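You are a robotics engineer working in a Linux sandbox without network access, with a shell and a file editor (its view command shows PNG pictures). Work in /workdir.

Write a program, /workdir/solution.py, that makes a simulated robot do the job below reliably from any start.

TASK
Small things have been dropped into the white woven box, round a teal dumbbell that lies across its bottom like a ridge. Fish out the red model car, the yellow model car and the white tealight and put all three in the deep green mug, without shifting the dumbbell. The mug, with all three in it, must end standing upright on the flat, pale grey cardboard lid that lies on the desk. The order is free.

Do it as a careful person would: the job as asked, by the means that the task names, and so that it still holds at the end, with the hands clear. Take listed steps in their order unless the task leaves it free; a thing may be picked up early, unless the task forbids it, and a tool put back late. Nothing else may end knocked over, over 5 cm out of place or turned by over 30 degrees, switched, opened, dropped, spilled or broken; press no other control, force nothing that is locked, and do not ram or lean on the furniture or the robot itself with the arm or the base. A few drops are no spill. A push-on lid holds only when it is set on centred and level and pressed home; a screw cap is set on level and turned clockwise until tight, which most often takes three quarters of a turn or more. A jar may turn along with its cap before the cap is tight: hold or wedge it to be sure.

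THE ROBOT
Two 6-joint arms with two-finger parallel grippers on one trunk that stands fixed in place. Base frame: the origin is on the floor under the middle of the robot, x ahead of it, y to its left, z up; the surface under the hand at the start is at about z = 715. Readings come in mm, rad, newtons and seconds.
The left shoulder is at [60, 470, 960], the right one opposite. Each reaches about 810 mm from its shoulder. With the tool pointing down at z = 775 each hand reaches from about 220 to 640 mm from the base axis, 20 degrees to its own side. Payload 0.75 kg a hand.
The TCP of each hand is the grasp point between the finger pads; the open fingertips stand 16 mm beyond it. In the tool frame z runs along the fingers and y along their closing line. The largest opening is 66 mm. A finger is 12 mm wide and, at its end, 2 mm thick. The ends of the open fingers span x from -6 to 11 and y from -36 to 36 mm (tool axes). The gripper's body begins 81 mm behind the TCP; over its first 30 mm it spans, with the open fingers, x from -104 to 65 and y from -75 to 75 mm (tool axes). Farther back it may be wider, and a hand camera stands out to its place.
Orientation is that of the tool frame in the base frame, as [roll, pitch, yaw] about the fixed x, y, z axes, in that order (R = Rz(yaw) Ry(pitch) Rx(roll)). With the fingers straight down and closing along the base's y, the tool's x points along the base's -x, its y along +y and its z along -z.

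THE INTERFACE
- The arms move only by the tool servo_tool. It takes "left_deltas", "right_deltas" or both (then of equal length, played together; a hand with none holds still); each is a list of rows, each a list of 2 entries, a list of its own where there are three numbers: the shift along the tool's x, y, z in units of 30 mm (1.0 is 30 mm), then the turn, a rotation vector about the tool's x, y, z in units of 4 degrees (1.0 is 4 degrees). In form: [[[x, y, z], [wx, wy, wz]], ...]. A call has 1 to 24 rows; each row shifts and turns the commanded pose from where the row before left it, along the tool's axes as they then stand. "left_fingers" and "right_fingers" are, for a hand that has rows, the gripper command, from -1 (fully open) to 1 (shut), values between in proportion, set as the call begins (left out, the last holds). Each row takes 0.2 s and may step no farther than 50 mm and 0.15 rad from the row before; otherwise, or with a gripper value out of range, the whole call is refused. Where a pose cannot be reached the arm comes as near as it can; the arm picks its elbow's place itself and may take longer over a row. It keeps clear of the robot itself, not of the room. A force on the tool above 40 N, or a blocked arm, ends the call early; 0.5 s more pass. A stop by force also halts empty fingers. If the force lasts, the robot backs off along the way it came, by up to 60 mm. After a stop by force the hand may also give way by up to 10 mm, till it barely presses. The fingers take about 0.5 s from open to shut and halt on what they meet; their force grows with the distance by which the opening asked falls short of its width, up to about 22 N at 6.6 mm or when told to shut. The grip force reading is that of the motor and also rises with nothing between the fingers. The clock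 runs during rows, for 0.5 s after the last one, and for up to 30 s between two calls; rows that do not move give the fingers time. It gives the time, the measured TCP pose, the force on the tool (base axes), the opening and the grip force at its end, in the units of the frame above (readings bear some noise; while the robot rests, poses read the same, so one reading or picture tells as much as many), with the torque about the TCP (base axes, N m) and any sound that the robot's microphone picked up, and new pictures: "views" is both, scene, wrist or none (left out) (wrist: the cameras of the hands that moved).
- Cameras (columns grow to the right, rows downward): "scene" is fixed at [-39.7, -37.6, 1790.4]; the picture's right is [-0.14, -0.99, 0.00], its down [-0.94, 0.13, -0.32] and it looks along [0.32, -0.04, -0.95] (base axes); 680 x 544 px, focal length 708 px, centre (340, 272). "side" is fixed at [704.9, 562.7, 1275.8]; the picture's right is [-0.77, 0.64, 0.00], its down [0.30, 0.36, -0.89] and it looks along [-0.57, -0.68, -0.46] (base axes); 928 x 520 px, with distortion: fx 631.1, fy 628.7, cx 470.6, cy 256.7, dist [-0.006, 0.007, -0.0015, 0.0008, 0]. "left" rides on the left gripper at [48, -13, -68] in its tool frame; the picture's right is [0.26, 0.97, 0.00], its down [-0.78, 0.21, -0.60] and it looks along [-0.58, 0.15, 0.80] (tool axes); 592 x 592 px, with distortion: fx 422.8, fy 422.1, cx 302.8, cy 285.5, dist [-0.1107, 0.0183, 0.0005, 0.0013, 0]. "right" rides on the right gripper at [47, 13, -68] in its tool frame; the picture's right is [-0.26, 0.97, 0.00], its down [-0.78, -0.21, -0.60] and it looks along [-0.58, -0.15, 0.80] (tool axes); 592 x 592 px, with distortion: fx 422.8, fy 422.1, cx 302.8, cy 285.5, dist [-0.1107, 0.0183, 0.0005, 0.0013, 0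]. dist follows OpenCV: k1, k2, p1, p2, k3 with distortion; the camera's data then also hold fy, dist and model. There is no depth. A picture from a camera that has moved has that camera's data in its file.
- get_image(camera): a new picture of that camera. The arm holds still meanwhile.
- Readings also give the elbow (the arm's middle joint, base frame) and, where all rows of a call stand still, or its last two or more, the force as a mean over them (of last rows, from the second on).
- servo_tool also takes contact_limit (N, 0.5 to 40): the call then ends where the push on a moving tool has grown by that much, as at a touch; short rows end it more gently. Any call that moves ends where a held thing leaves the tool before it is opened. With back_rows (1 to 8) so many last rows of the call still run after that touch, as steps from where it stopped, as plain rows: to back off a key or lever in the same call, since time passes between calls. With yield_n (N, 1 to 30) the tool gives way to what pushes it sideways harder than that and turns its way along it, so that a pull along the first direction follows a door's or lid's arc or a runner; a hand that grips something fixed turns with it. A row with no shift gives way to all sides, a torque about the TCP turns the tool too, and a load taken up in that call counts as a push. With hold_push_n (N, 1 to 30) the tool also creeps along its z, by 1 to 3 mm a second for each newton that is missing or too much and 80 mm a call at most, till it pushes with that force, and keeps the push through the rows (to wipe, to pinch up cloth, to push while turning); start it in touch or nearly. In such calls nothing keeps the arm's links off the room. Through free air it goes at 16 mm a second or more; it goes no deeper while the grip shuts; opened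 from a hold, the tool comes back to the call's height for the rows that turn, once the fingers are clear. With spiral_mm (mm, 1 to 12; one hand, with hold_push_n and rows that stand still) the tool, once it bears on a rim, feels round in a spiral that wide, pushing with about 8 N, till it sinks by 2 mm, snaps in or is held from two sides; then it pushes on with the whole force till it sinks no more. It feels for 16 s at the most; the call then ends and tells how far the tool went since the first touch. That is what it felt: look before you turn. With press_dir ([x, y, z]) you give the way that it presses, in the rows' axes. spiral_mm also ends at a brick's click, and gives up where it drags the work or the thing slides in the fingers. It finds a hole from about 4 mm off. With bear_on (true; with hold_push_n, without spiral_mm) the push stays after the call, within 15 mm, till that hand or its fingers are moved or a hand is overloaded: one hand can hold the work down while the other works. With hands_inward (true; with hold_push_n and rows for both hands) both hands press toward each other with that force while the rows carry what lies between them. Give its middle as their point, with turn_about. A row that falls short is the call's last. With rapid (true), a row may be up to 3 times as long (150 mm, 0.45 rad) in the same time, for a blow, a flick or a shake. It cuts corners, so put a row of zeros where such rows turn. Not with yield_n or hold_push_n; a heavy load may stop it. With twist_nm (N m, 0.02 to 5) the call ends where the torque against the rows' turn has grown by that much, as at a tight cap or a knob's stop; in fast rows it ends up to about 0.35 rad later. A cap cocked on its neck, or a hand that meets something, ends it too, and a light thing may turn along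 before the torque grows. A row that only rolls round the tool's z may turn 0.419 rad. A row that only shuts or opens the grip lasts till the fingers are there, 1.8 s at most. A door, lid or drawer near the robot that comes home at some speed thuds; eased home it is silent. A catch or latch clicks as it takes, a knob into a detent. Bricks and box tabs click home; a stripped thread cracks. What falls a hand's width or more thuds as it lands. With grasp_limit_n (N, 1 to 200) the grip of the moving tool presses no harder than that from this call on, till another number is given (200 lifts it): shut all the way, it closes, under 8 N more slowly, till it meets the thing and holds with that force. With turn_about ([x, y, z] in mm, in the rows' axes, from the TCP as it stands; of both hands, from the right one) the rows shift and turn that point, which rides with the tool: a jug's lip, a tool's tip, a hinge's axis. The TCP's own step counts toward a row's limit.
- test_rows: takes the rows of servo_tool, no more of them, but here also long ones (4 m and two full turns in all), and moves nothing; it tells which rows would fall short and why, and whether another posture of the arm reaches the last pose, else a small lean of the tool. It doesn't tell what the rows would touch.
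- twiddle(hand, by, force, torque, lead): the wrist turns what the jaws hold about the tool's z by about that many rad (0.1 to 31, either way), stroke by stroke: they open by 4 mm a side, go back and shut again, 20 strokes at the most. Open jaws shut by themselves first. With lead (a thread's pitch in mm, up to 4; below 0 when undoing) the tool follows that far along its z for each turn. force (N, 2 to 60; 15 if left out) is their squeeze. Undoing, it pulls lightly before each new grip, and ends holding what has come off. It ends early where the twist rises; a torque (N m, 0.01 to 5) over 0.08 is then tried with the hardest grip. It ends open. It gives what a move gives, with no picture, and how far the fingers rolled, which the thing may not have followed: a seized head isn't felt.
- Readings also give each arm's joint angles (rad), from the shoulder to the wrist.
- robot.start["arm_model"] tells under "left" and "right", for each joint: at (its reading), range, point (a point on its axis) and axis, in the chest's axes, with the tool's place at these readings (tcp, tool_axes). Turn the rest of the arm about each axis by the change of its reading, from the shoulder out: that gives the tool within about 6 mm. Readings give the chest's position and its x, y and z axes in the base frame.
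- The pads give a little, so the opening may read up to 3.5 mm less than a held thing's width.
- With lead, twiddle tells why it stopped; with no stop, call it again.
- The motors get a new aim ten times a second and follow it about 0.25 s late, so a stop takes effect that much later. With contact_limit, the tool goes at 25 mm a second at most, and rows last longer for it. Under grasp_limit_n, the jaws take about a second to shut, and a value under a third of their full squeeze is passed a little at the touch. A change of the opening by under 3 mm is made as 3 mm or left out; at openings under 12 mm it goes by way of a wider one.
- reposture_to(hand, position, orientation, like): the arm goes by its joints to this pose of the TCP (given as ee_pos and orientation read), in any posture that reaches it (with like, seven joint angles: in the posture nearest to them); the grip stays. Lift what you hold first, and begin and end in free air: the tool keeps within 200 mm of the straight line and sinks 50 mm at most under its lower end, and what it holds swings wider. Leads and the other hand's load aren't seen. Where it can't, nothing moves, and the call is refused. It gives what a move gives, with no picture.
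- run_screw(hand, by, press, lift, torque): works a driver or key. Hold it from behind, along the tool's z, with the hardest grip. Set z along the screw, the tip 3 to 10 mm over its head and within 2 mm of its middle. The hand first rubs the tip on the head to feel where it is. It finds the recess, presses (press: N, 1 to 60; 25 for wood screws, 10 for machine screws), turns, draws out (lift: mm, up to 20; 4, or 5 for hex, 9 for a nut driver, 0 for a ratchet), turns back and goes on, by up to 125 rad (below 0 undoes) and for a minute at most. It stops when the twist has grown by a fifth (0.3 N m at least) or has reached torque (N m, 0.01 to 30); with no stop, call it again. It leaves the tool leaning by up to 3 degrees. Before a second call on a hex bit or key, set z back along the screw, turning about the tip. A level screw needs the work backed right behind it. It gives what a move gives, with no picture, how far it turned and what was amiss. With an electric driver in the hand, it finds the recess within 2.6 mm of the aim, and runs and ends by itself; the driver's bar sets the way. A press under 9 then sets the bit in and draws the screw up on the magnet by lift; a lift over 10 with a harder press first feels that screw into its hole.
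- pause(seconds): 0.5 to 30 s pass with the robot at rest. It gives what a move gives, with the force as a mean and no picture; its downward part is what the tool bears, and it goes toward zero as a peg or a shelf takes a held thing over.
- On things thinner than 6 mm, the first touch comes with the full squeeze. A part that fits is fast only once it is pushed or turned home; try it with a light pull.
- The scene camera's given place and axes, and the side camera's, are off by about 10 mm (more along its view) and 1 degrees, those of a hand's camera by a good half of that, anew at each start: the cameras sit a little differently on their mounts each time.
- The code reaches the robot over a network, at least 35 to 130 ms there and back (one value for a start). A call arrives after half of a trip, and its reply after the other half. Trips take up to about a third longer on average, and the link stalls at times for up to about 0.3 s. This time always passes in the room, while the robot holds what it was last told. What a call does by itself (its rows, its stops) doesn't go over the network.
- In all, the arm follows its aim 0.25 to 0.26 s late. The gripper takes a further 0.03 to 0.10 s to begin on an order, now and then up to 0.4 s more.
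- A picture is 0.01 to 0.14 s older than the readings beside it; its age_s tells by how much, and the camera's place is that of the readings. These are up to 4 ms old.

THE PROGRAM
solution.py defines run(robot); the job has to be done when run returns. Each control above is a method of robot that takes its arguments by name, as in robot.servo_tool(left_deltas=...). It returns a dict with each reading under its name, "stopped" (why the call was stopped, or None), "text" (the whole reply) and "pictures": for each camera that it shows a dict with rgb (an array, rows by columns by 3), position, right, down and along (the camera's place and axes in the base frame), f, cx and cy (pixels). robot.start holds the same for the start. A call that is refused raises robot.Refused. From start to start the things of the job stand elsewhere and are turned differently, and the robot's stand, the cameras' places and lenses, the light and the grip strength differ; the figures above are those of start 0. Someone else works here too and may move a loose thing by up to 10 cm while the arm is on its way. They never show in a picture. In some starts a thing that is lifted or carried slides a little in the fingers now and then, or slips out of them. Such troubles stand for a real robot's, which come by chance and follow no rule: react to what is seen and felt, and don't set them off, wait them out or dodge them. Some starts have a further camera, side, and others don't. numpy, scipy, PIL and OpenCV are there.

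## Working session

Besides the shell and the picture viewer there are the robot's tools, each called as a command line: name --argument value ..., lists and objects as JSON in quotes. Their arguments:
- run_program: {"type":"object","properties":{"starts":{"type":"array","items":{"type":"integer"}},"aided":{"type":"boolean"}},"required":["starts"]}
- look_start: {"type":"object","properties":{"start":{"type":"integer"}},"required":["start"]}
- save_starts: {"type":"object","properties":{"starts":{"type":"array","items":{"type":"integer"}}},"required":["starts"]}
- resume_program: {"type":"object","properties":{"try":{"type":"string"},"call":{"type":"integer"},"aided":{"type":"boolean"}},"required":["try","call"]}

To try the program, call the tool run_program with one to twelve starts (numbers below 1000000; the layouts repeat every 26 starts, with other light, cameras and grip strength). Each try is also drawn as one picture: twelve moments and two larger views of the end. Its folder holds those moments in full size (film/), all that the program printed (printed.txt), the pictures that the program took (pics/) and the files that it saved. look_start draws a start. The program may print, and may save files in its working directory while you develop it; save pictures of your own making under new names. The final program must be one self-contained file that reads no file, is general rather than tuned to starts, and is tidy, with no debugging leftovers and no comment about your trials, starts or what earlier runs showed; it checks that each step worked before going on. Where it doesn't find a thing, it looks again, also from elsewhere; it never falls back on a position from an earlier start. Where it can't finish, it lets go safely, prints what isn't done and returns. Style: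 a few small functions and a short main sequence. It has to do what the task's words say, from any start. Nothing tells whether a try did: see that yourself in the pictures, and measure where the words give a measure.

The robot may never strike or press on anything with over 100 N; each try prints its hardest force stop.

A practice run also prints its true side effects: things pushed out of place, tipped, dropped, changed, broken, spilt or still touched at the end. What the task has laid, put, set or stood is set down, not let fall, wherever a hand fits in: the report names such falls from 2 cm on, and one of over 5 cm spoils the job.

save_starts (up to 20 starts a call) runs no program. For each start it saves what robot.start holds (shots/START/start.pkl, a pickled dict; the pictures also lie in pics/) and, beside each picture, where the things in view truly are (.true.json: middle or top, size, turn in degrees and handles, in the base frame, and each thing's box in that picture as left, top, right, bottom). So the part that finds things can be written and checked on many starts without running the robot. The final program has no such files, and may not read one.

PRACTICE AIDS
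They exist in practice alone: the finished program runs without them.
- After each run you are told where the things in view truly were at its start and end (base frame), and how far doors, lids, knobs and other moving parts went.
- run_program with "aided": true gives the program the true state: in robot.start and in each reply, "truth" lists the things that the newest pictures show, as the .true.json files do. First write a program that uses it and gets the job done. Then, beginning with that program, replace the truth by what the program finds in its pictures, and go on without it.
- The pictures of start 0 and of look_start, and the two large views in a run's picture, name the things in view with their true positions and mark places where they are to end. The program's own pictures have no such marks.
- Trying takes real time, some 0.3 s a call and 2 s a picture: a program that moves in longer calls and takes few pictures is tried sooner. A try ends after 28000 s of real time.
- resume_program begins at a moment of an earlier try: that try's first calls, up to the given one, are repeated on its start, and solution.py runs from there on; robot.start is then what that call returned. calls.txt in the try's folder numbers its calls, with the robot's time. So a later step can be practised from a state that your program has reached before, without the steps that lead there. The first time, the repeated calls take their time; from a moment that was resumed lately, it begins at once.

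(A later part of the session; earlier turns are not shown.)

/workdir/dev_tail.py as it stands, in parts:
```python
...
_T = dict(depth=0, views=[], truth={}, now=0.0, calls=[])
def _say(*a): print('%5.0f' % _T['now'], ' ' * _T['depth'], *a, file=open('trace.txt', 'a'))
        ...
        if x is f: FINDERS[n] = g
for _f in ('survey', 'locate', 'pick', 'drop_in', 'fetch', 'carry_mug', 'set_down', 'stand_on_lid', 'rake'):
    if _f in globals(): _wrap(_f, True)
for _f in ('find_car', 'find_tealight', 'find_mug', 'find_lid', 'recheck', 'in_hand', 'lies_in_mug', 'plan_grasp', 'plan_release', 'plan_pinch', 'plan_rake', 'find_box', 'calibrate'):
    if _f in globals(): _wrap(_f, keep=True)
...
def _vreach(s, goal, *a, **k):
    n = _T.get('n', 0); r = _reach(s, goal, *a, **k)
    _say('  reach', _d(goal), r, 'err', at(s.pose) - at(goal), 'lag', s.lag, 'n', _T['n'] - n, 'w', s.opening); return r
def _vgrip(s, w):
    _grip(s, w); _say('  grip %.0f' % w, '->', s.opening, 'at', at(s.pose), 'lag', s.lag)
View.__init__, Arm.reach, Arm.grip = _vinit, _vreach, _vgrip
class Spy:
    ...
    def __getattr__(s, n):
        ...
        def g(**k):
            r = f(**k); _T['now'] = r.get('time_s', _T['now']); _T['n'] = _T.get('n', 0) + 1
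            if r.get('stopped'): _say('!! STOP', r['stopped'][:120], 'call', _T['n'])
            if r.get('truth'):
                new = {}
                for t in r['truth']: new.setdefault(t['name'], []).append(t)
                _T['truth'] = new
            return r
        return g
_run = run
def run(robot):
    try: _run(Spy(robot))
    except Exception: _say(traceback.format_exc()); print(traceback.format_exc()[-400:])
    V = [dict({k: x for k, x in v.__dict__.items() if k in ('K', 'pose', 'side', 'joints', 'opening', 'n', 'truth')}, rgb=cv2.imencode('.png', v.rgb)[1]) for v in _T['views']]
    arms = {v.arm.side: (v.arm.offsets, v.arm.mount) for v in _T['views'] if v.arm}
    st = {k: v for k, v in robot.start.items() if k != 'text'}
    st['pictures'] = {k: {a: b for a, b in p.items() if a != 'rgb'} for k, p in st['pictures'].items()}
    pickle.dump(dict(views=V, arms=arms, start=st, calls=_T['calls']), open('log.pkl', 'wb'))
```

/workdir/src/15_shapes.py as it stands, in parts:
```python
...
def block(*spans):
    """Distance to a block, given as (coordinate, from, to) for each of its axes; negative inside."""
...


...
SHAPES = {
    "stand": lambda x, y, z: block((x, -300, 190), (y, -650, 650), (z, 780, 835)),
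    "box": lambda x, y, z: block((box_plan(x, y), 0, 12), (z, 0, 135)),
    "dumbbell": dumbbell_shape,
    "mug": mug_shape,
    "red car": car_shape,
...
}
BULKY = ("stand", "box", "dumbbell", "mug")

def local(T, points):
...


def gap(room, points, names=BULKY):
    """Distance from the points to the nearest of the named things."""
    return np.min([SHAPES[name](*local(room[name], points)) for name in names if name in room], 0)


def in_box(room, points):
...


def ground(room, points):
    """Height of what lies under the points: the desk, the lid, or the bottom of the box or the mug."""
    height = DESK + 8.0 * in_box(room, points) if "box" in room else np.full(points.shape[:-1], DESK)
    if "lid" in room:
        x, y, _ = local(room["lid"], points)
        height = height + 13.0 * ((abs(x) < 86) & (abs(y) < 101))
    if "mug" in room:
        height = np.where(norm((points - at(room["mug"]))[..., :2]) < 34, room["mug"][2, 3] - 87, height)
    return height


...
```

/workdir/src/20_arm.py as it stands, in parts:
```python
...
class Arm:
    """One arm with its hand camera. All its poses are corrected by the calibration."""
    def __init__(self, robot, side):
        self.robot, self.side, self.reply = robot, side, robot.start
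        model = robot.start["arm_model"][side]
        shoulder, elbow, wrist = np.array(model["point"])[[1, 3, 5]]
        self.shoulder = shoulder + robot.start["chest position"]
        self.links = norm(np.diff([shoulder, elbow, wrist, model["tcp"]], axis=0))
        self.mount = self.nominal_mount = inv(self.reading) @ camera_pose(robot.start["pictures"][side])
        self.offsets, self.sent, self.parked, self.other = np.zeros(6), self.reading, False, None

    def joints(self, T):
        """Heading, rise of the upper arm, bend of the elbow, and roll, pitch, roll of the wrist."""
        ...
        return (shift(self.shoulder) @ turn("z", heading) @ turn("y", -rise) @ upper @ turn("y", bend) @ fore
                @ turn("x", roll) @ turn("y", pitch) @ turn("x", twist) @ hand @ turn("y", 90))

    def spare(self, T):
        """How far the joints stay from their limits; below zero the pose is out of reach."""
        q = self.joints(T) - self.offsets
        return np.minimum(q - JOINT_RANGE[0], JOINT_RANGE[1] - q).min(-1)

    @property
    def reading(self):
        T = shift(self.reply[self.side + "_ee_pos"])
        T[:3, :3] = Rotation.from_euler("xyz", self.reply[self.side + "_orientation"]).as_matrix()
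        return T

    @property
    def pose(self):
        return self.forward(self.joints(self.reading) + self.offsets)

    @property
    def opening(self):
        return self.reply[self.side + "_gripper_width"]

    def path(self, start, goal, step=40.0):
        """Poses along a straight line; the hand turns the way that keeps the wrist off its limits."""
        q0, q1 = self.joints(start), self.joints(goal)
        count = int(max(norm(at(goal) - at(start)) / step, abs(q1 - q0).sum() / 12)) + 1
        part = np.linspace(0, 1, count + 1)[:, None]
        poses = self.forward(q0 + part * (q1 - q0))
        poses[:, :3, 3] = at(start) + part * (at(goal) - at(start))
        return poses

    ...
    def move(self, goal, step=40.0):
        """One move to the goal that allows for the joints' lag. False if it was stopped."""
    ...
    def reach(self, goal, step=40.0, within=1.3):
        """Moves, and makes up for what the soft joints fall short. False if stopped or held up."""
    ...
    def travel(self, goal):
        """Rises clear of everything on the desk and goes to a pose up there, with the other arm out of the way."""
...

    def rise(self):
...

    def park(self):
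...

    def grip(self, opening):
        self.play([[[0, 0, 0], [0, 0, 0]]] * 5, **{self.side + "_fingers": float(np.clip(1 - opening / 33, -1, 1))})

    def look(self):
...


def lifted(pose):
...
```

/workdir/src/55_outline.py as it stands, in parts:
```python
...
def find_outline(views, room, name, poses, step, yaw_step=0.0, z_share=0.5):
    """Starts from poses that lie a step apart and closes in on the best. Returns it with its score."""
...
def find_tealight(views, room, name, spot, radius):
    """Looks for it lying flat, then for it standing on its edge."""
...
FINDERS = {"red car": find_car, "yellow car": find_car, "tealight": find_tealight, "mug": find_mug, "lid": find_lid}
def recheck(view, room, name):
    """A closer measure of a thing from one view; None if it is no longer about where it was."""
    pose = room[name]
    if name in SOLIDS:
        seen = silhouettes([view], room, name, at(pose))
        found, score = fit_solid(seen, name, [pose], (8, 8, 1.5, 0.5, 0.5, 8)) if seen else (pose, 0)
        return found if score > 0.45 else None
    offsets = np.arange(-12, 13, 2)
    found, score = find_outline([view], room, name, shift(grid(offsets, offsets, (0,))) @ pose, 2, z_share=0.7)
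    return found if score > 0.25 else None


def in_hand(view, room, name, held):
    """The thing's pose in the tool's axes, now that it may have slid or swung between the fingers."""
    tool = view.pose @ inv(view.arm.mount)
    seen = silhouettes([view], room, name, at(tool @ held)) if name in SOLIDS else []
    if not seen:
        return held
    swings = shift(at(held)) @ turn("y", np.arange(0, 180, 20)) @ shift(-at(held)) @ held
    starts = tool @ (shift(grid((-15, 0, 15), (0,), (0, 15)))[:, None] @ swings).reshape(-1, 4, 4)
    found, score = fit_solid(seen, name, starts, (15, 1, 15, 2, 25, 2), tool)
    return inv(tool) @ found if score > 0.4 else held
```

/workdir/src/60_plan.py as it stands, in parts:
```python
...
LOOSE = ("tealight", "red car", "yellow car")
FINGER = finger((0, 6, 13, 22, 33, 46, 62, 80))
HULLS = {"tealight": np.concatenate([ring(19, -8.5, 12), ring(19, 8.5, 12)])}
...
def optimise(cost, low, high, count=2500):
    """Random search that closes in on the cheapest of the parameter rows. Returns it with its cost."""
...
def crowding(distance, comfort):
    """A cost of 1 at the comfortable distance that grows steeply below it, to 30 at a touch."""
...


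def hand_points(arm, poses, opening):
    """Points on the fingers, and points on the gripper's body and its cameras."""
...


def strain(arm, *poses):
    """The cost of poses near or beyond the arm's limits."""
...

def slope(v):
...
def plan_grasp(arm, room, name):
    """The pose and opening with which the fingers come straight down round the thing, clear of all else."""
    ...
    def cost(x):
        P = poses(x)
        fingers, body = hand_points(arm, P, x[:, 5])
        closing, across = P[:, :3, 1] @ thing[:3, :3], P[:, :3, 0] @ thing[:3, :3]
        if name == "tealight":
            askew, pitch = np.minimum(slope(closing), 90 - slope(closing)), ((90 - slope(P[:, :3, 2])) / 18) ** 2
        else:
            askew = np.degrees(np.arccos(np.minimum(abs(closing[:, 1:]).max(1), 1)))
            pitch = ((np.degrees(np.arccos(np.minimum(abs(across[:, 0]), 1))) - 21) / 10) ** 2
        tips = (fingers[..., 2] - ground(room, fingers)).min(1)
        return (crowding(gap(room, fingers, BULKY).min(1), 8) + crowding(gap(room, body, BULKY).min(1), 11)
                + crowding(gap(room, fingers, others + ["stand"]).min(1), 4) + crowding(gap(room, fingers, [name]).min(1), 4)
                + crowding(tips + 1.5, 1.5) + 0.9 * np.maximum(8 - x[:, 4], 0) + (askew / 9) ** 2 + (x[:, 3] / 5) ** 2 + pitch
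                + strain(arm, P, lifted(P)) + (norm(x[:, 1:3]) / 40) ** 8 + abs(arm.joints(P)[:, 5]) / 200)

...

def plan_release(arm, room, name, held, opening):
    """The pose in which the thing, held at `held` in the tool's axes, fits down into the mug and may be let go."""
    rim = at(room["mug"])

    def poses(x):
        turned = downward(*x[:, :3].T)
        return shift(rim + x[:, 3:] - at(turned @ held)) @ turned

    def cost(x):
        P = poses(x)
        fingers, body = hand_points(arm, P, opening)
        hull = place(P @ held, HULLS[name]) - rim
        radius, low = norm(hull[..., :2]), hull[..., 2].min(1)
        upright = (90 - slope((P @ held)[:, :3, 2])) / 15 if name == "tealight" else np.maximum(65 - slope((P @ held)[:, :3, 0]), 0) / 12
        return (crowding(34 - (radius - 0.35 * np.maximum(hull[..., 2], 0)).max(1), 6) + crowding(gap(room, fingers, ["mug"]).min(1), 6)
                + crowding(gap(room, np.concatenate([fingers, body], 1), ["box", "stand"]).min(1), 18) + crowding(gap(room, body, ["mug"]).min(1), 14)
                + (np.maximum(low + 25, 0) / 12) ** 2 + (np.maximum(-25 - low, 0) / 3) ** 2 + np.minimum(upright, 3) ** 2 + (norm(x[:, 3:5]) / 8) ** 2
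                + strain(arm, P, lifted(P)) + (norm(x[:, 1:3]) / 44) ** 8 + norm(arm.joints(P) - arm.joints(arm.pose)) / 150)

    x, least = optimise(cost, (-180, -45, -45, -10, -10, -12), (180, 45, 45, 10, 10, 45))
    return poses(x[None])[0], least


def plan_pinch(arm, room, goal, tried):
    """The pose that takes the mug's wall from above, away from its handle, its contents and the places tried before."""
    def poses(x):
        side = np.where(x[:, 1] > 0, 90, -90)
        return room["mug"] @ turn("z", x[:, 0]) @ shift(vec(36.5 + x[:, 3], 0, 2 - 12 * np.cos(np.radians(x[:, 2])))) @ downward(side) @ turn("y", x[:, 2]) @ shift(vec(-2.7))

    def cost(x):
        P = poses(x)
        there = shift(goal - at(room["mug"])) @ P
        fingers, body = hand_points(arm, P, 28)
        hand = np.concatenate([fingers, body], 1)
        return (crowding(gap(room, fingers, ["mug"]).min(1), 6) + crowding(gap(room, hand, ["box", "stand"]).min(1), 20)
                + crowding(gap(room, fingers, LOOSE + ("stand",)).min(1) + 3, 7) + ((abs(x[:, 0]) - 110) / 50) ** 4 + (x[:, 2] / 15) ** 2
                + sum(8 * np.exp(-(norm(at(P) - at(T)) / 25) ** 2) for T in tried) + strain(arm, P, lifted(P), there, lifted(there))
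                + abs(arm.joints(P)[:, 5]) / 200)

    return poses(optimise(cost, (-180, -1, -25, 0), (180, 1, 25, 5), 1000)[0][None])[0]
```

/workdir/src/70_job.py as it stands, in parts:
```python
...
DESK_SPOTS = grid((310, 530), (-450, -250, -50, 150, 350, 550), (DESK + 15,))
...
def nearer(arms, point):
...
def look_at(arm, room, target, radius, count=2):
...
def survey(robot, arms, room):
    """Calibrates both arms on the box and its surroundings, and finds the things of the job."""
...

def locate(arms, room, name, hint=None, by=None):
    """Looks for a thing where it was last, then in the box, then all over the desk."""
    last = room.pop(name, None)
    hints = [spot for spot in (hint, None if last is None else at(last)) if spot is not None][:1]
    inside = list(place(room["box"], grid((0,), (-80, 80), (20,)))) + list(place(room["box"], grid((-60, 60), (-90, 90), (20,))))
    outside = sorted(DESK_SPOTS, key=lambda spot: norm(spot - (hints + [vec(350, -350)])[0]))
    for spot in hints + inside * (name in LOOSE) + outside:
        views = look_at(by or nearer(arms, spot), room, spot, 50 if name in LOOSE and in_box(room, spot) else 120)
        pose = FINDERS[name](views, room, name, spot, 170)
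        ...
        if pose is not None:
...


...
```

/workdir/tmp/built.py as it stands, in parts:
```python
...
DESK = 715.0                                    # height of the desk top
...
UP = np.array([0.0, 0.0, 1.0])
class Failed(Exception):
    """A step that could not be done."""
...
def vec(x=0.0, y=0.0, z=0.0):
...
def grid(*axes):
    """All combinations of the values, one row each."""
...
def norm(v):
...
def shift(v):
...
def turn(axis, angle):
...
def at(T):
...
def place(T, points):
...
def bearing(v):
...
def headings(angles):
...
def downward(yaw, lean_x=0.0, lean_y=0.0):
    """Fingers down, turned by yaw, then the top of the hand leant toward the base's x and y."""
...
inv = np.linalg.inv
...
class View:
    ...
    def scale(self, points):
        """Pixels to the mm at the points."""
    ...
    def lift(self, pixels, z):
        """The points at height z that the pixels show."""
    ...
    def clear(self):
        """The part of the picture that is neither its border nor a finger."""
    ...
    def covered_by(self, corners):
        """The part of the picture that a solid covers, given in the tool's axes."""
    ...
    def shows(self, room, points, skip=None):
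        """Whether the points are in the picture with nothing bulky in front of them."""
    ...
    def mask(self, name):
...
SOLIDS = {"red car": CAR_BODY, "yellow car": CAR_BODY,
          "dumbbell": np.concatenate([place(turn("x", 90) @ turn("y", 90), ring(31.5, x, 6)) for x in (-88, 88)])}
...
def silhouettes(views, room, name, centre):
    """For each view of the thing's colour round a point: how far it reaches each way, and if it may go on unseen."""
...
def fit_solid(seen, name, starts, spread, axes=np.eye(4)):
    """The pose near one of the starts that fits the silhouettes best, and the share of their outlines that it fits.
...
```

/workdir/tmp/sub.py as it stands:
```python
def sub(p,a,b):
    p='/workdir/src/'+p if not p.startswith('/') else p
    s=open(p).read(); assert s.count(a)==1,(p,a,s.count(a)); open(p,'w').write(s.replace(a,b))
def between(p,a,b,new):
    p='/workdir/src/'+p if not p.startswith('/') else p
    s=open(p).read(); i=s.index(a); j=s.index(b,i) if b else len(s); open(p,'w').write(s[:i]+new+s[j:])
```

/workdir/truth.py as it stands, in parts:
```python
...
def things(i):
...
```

View /workdir/tmp/a.png

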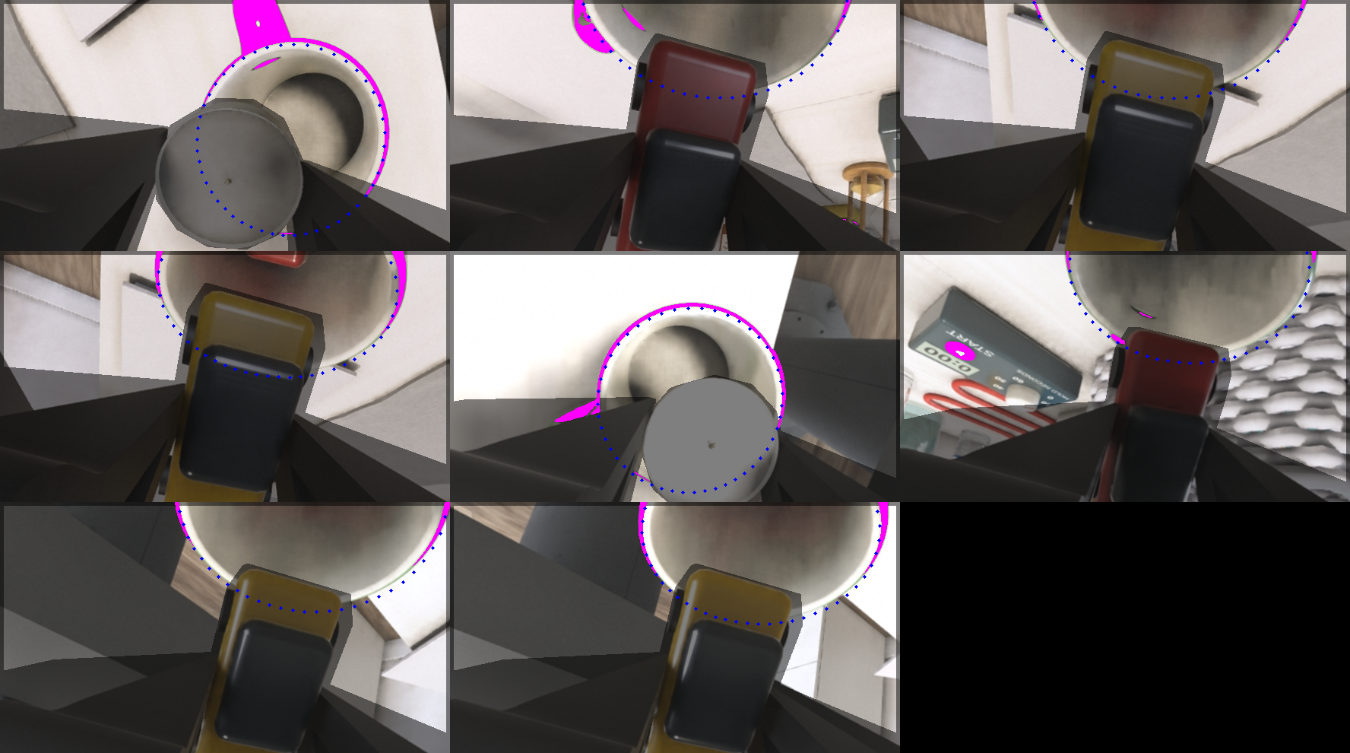

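```bash
cd /workdir && python - <<'EOF'
import sys; sys.path.insert(0,'tmp')
from sub import *
sub('20_arm.py',"        self.offsets, self.sent, self.parked, self.other = np.zeros(6), self.reading, False, None","        self.offsets, self.sent, self.shut, self.parked, self.other = np.zeros(6), self.reading, False, False, None")
sub('20_arm.py',"    def path(self",'''    @property
    def holds(self):
        return self.shut and self.opening > 1.5

    def path(self''')
sub('20_arm.py',"    def grip(self, opening):\n","    def grip(self, opening):\n        self.shut = opening == 0\n")
sub('15_shapes.py',"def ground(room",'''def in_mug(room, points):
    return norm((points - at(room["mug"]))[..., :2]) < 34


def ground(room''')
sub('15_shapes.py','np.where(norm((points - at(room["mug"]))[..., :2]) < 34, room','np.where(in_mug(room, points), room')
sub('55_outline.py','''    offsets = np.arange(-12, 13, 2)
    found, score = find_outline([view], room, name, shift(grid(offsets, offsets, (0,))) @ pose, 2, z_share=0.7)''',
'''    offsets = np.arange(-12, 13, 2) if name == "tealight" else np.arange(-40, 41, 2)
    found, score = find_outline([view], room, name, shift(grid(offsets, offsets, (0,))) @ pose, 2, z_share=0.5)''')
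between('55_outline.py','    pose = room[name]\n    if name in SOLIDS','def in_hand','''    pose = room[name]
    if name in SOLIDS:
        seen = silhouettes([view], room, name, at(pose))
        found, score = fit_solid(seen, name, [pose], (8, 8, 1.5, 0.5, 0.5, 8)) if seen else (pose, 0)
    else:
        offsets = np.arange(-12, 13, 2) if name == "tealight" else np.arange(-40, 41, 2)
        found, score = find_outline([view], room, name, shift(grid(offsets, offsets, (0,))) @ pose, 2)
    if score > (0.45 if name in SOLIDS else 0.25) and norm(at(found) - at(pose)) < 10:
        return found


def find_in_mug(views, room, name):
    """The pose of a thing that the views show in the mug, where a car can only lie aslant."""
    rim = at(room["mug"])
    if name == "tealight":
        return find_tealight(views, room, name, rim, 24)
    inside = [in_mug(room, view.lift(np.argwhere(view.mask(name))[:, ::-1], rim[2])).sum() / view.scale(rim) ** 2 for view in views]
    seen = silhouettes(views, room, name, rim - 35 * UP)
    if seen and max(inside) > 60:
        starts = shift(rim - vec(z=(20, 40, 60)))[:, None, None] @ turn("z", np.arange(0, 360, 30))[:, None] @ turn("y", (25, 55))
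        return fit_solid(seen, name, starts.reshape(-1, 4, 4), (2.5, 2.5, 25, 15, 15, 40))[0]


''')
between('60_plan.py','def plan_release','def plan_pinch','''def uphill(T):
    """The level direction toward the higher end of a car."""
    return headings(bearing(T[..., :3, 0] * T[..., 2:3, 0]))


def plan_release(arm, room, name, held, opening):
    """The pose in which the thing, held at `held` in the tool's axes, fits down into the mug and may be let go.
    A car goes in end first, and slanting the same way as a car that is there, so that the two nest."""
    rim, inside = at(room["mug"]), [other for other in LOOSE if other in room and in_mug(room, at(room[other]))]

    def poses(x):
        turned = downward(*x[:, :3].T)
        return shift(rim + x[:, 3:] - at(turned @ held)) @ turned

    def cost(x):
        P = poses(x)
        thing, (fingers, body) = P @ held, hand_points(arm, P, opening)
        hull = place(thing, HULLS[name]) - rim
        radius, low = norm(hull[..., :2]), hull[..., 2].min(1)
        if name == "tealight":
            posture = (90 - slope(thing[:, :3, 2])) / 22
        else:
            posture = np.maximum(65 - slope(thing[:, :3, 0]), 0) / 12
        nesting = sum(norm(uphill(thing) - uphill(room[other])) ** 2 for other in inside if "tealight" not in (name, other))
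        return (crowding(34 - (radius - 0.35 * np.maximum(hull[..., 2], 0)).max(1), 6) + (norm(x[:, 3:5]) / 8) ** 2
                + crowding(gap(room, fingers, ["mug"]).min(1), 6) + crowding(gap(room, body, ["mug"]).min(1), 14)
                + crowding(gap(room, np.concatenate([fingers, body], 1), ["box"]).min(1), 18)
                + crowding(gap(room, np.concatenate([fingers, hull + rim], 1), inside).min(1) + 3, 6)
                + (np.maximum(low + 25, 0) / 12) ** 2 + (np.maximum(-25 - low, 0) / 3) ** 2 + np.minimum(posture, 3) ** 2 + 2.5 * nesting
                + strain(arm, P, lifted(P)) + (norm(x[:, 1:3]) / 46) ** 8 + norm(arm.joints(P) - arm.joints(arm.pose)) / 200)

    x, least = optimise(cost, (-180, -52, -52, -10, -10, -12), (180, 52, 52, 10, 10, 45))
    return poses(x[None])[0], least


''')
sub('15_shapes.py','''    """Distance from the points to the nearest of the named things."""
    return np.min([SHAPES[name](*local(room[name], points)) for name in names if name in room], 0)''',
'''    """Distance from the points to the nearest of the named things, or to the plate that the robot stands on."""
    plate = block(*zip(np.moveaxis(points, -1, 0), (-300, -650, 780), (190, 650, 835)))
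    return np.min([plate] + [SHAPES[name](*local(room[name], points)) for name in names if name in room], 0)''')
sub('15_shapes.py','''    "stand": lambda x, y, z: block((x, -300, 190), (y, -650, 650), (z, 780, 835)),\n''','')
sub('15_shapes.py','("stand", "box", "dumbbell", "mug")','("box", "dumbbell", "mug")')
sub('60_plan.py','others + ["stand"]','others')
sub('60_plan.py','["box", "stand"]).min(1), 20)','["box"]).min(1), 20)')
sub('60_plan.py','LOOSE + ("stand",)','LOOSE')
between('70_job.py','def locate(','',r'''def search(arms, room, name, spots):
    """Looks for a thing round one spot after the other, and closer where it shows. True once it is found."""
    for spot in spots:
        arm = arms[1] if name not in LOOSE and spot[1] < 50 else nearer(arms, spot)
        views = look_at(arm, room, spot, 50 if name in LOOSE and in_box(room, spot) else 120)
        pose = FINDERS[name](views, room, name, spot, 170)
        if pose is not None and norm((at(pose) - spot)[:2]) > 60:
            views = look_at(arm, room, at(pose), 120 if name == "lid" else 35)
            pose = FINDERS[name](views, room, name, at(pose), 30)
        if pose is not None:
            room[name] = pose
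            return views


def locate(arms, room, name, spot=None):
    """Looks for a thing at the spot or where it was last, then in the box, then all over the desk."""
    last = room.pop(name, None)
    first = [spot] if spot is not None else [at(last)] if last is not None else []
    inside = place(room["box"], np.concatenate([grid((0,), (-80, 80), (20,)), grid((-60, 60), (-90, 90), (20,))]))
    outside = sorted(DESK_SPOTS, key=lambda other: norm(other - (first + [vec(350, -350)])[0]))
    views = search(arms, room, name, first + list(inside) * (name in LOOSE) + outside)
    if not views:
        raise Failed(f"the {name} was not found")
    return views


def pick(arm, room, name, grasp, opening):
    """Takes the thing and lifts it clear. Returns its pose in the tool's axes, or None."""
    arm.travel(lifted(grasp))
    arm.grip(opening)
    if not (arm.reach(lifted(grasp), within=4) and arm.reach(shift(55 * UP) @ grasp, 25, within=2)):
        return None
    pose = recheck(arm.look(), room, name)
    if pose is None:
        return None
    grasp[:2, 3] += (at(pose) - at(room[name]))[:2]
    if not (arm.reach(shift(25 * UP) @ grasp, 15) and arm.reach(shift(5 * UP) @ grasp, 10) and arm.move(shift(-2.5 * UP) @ grasp, 4)):
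        return None
    arm.grip(0)
    held = inv(arm.pose) @ pose
    held[1, 3] = 0
    if arm.holds and arm.reach(shift(30 * UP) @ grasp, 10, within=4) and arm.holds and arm.rise() and arm.holds:
        return held


def put_back(arm, grasp, opening):
    if arm.travel(lifted(grasp)) and arm.reach(lifted(grasp), within=3) and arm.reach(shift(30 * UP) @ grasp, 25):
        arm.reach(shift(2 * UP) @ grasp, 8, within=2)
    arm.grip(opening)


def drop_in(arm, room, name, held):
    """Lowers the held thing into the mug and lets go. False if it is lost, or the mug is gone or out of reach."""
    opening = max(arm.opening + 8, 37)
    for _ in range(4):
        held = in_hand(arm.look(), room, name, held)
        release, cost = plan_release(arm, room, name, held, opening)
        before = release @ shift(vec(z=-65))
        if cost > AWKWARD or not arm.holds:
            return False
        if not (arm.travel(lifted(before)) and arm.reach(before, 25, within=3)):
            continue
        view = arm.look()
        now = in_hand(view, room, name, held)
        view.clear &= ~view.covered_by(place(now, HULLS[name]))
        mug = recheck(view, room, "mug")
        if mug is None:
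            return False
        if norm(place(now, HULLS[name]).max(0) - place(held, HULLS[name]).max(0)) < 5:
            release[:2, 3] += 0.7 * (at(mug) - at(room["mug"]))[:2]
            if arm.reach(shift(40 * UP) @ release, 15) and arm.reach(shift(18 * UP) @ release, 10) and arm.holds:
                arm.reach(release, 6, within=3)
                arm.grip(opening)
                return True
    return False


def lies_in_mug(arm, room, name):
    views = look_at(arm, room, at(room["mug"]) - 55 * UP, 15)
    pose = find_in_mug(views, room, name)
    if pose is not None:
        room[name] = pose
    return pose is not None


def fetch(arms, arm, room, name, grasp, opening):
    """One try at getting a thing into the mug. If it isn't there afterwards, it is found anew."""
    held = pick(arm, room, name, grasp, opening)
    del room[name]
    dropped = held is not None and drop_in(arm, room, name, held)
    kept = held is not None and arm.holds
    if kept:
        put_back(arm, grasp, opening)
    elif arm.shut:
        arm.grip(opening)
    below = vec(*at(arm.pose)[:2], DESK + 20)
    arm.rise()
    arm.grip(66)
    if held is not None and norm((below - at(room["mug"]))[:2]) < 110 and lies_in_mug(arm, room, name):
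        return True
    if dropped:
        return not search(arms, room, name, [below])
    locate(arms, room, name, below)
    if kept:
        bring_mug_near(arms, room)
    return False


def bring_mug_near(arms, room):
    """Finds the mug anew, and stands it beside the box if the left hand can't reach over it."""
    for tried in [[]] * 3:
        locate(arms, room, "mug")
        goal = at(room["box"]) + (-40, -235, 95)
        if norm((at(room["mug"]) - arms[0].shoulder)[:2]) < 700 or norm(at(room["mug"]) - goal) < 25:
            return
        carry_mug(arms[1], room, goal, tried)


def fill_mug(arms, room, todo):
    """Takes the things in their order, but leaves for later one that the fingers can't get round."""
    for _ in range(20):
        plans = []
        for name in todo:
            if name not in room:
                locate(arms, room, name)
            plans += [plan_grasp(arm, room, name) + (arm, name) for arm in arms if norm((at(room[name]) - arm.shoulder)[:2]) < 700]
            if plans and min(plan[2] for plan in plans) < AWKWARD:
                break
        grasp, opening, cost, arm, name = min(plans, key=lambda plan: plan[2])
        if cost > 3 * AWKWARD:
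            raise Failed(f"the fingers can't get round the {name}")
        if fetch(arms, arm, room, name, grasp, opening):
            todo.remove(name)
        if not todo:
            return
    raise Failed("too many tries")


def set_down(arm, goal):
    """Lowers the load toward the goal and on, until something takes its weight."""
    arm.reach(shift(6 * UP) @ goal, 8, within=2)
    heights = []
    while len(heights) < 16 and (len(heights) < 4 or heights[-4] - heights[-1] > 2.5):
        arm.move(shift(-4 * UP + (at(arm.pose) - at(goal)) * (0.5, 0.5, 1)) @ goal)
        heights.append(arm.pose[2, 3])


def carry_mug(arm, room, goal, tried):
    """Takes the mug by its wall and stands it so that the middle of its rim comes to the goal."""
    pinch = plan_pinch(arm, room, goal, tried)
    arm.travel(lifted(pinch))
    arm.grip(28)
    mug = recheck(arm.look(), room, "mug") if arm.reach(shift(55 * UP) @ pinch, 25, within=2) else None
    if mug is not None:
        pinch[:2, 3] += (at(mug) - at(room["mug"]))[:2]
        if arm.reach(shift(30 * UP) @ pinch, 12) and arm.reach(pinch, 8, within=2):
            arm.grip(0)
            pinch = arm.pose
            there = shift(goal - at(mug)) @ pinch
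            height = pinch[2, 3] + DESK + 123 - mug[2, 3]
            for part in np.linspace(0, 1, int(norm(at(there) - at(pinch)) / 70) + 2):
                way = vec(*(at(pinch) + part * (at(there) - at(pinch)))[:2], height)
                if not (arm.holds and arm.reach(shift(way - at(pinch)) @ pinch, 12, within=2)):
                    break
            set_down(arm, arm.pose if not arm.holds else shift((at(arm.pose) - at(there)) * (1, 1, 0)) @ there)
            room["mug"] = shift((at(arm.pose) - at(pinch)) * (1, 1, 0)) @ mug
            arm.grip(28)
        else:
            tried.append(pinch)
    arm.rise()
    arm.grip(66)


def stand_on_lid(arms, room):
    for tried in [[]] * 6:
        locate(arms, room, "lid")
        views = locate(arms, room, "mug")
        x, y, _ = local(room["lid"], at(room["mug"]))
        if abs(x) < 42 and abs(y) < 57:
            return
        for name in LOOSE[1:]:
            pose = find_in_mug(views, room, name)
            room[name] = room[name] if pose is None else pose
        carry_mug(arms[1], room, vec(*at(room["lid"])[:2], DESK + 108), tried)
    raise Failed("the mug could not be stood on the lid")


def run(robot):
    arms = [Arm(robot, "left"), Arm(robot, "right")]
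    arms[0].other, arms[1].other = arms[::-1]
    room, todo = {}, list(LOOSE)
    try:
        survey(robot, arms, room)
        if "mug" not in room:
            locate(arms, room, "mug")
        fill_mug(arms, room, todo)
        stand_on_lid(arms, room)
    except Failed as failure:
        print("Not done:", failure)
    for arm in arms:
        arm.park()
''')
sub('60_plan.py','FINGER = finger','AWKWARD = 22.0                                  # plans that cost more than this come too near to something\nFINGER = finger')
# dev tail
p='/workdir/dev_tail.py'
sub(p,"'lag', s.lag, 'n'","'lag', at(s.sent) - at(s.reading), 'n'")
sub(p,"'lag', s.lag)","'lag', at(s.sent) - at(s.reading))")
sub(p,"'stand_on_lid', 'rake')","'stand_on_lid', 'rake', 'put_back', 'bring_mug_near', 'search')")
sub(p,"'lies_in_mug',","'find_in_mug',")
sub(p,"                _T['truth'] = new","""                _T['truth'] = new
                for t in r['truth']:
                    n, c = t['name'], np.array(t['centre'], float)
                    if 'wheels' in n: continue
                    old = _T.setdefault('last', {}).setdefault(n, [])
                    k = int(np.argmin([norm(c - o) for o in old])) if old else None
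                    if k is None or (len(old) < len(new[n]) and norm(c - old[k]) > 40): old.append(c)
                    elif norm(c - old[k]) > 4:
                        if len(old) > 1 and len(new[n]) > 1: k = int(np.argmax([min(norm(o - np.array(u['centre'])) for u in new[n]) for o in old]))
                        if c[2] < 800 and old[k][2] < 800: _say('** MOVED', n, old[k], c, 'yaw', t['yaw'], 'tilt', t['tilt'])
                        old[k] = c""")
EOF
./build.sh dev && python tmp/t10.py 7 21 4 15 2>&1 | cut -c1-200
```

```text
1220 solution.py
7 mug dist 705
   tea yaw   91 lean   -9   11 z 745 w 57 c 9.1 [ 2.7 -2.2 14.3] 0.7s | yaw   73 lean  -22   37 z 837 c 10.1 [ 2.   5.  18.2] tilt 27 0.2s
   red yaw   90 lean   10   17 z 744 w 49 c 7.3 [ 2.7  0.6 12.8] 0.6s | yaw  -52 lean  -38   37 z 833 c 3.3 [ 3.   1.9 12.8] tilt 64 0.2s
   yel yaw  -89 lean    0  -16 z 740 w 57 c 1.0 [2.7 0.7 8.5] 0.5s | yaw  -58 lean  -35   39 z 832 c 3.4 [-1.  -0.8 14.2] tilt 64 0.2s
   pinch yaw   39 lean    0    0 z 800 [  2.4 -36.5 -10. ]
21 mug dist 687
   tea yaw   90 lean   -7   10 z 744 w 60 c 8.9 [ 2.7 -4.1 13.5] 0.6s | yaw  -50 lean  -30   29 z 830 c 8.3 [-2.6 -1.6  7.9] tilt 50 0.2s
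   red yaw   90 lean    8   16 z 743 w 52 c 7.2 [ 2.7  2.9 12.2] 0.5s | yaw  -48 lean  -36   33 z 832 c 2.6 [ 4.2 -2.5 12. ] tilt 60 0.2s
   yel yaw  -90 lean    0  -16 z 740 w 47 c 1.0 [2.7 0.8 8.4] 0.5s | yaw  -55 lean  -35   33 z 830 c 2.4 [ 3.7 -2.1 11.8] tilt 60 0.2s
   pinch yaw   40 lean    0    0 z 800 [-15.1  33.3 -10. ]
4 mug dist 666
   tea yaw   90 lean   -7   10 z 744 w 60 c 8.9 [ 2.7 -4.1 13.5] 0.6s | yaw  133 lean  -16   29 z 829 c 5.2 [1.  1.7 8.3] tilt 24 0.2s
   red yaw   90 lean    8   16 z 744 w 50 c 7.2 [ 2.7  3.  12.3] 0.5s | yaw  -43 lean  -32   33 z 829 c 1.7 [ 2.7 -0.2  8.4] tilt 59 0.2s
   yel yaw  -90 lean    0  -16 z 740 w 47 c 1.0 [2.7 0.8 8.4] 0.4s | yaw  -44 lean  -34   31 z 828 c 1.8 [ 2.4 -0.2 10. ] tilt 59 0.2s
   pinch yaw   56 lean   -0   -0 z 800 [-21.9 -29.3 -10. ]
15 mug dist 536
   tea yaw   90 lean   -8   12 z 744 w 59 c 9.0 [ 2.7 -3.6 13.9] 0.6s | yaw  -31 lean   -2   -2 z 824 c 2.5 [-0.8 -2.1  0.2] tilt 16 0.2s
   red yaw   90 lean   11   18 z 744 w 45 c 7.1 [ 2.7 -0.6 12.3] 0.6s | yaw   34 lean  -34  -21 z 831 c 2.3 [1.7 2.  9.8] tilt 57 0.2s
   yel yaw  -90 lean    0  -16 z 740 w 47 c 1.1 [2.7 0.8 8.4] 0.5s | yaw   37 lean  -37  -21 z 828 c 2.4 [3.2 1.  9.8] tilt 56 0.2s
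   pinch yaw   48 lean    0    0 z 800 [-10.9  35.  -10. ]
```

```bash
cd /workdir && cat > rep.py <<'EOF'
import sys,glob,re
for d in sorted(glob.glob('/workdir/runs/%03d_start*'%int(sys.argv[1])),key=lambda d:int(d.split('start')[1])):
    try: T=open(d+'/trace.txt').read().splitlines()
    except Exception: print(d,'no trace'); continue
    n=lambda k:sum(k in l for l in T)
    print('==',d.split('/')[-1],'t',T[-1].split()[0],'picks',n('> pick'),'drop',n('> drop_in'),'back',n('> put_back'),'rake',n('> rake'),'carry',n('> carry_mug'),'search',n('> search'),'reachF',sum('reach <' in l and 'False' in l for l in T),open(d+'/printed.txt').read().strip()[-200:])
    for l in T:
        if 'MOVED' in l and 'mug' not in l.split('[')[0] and len(sys.argv)<3:
            a=[list(map(float,x.split())) for x in re.findall(r'\[([^\]]*)\]',l)]
            if sum((p-q)**2 for p,q in zip(*a[:2]))<15**2 and ('car' in l or 'tealight' in l): continue
        if 'MOVED' in l or 'STOP' in l or 'Traceback' in l or ('calibrate' in l and 'False' in l): print('   ',re.sub(' +',' ',l)[:130])
    for l in T:
        if 'find_in_mug' in l: last=l
    print('    pile:',re.sub(' +',' ',[l for l in T if 'find_in_mug' in l][-1].split('->')[1])[:150] if n('find_in_mug') else '')
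EOF
```

```text
(no output)
```

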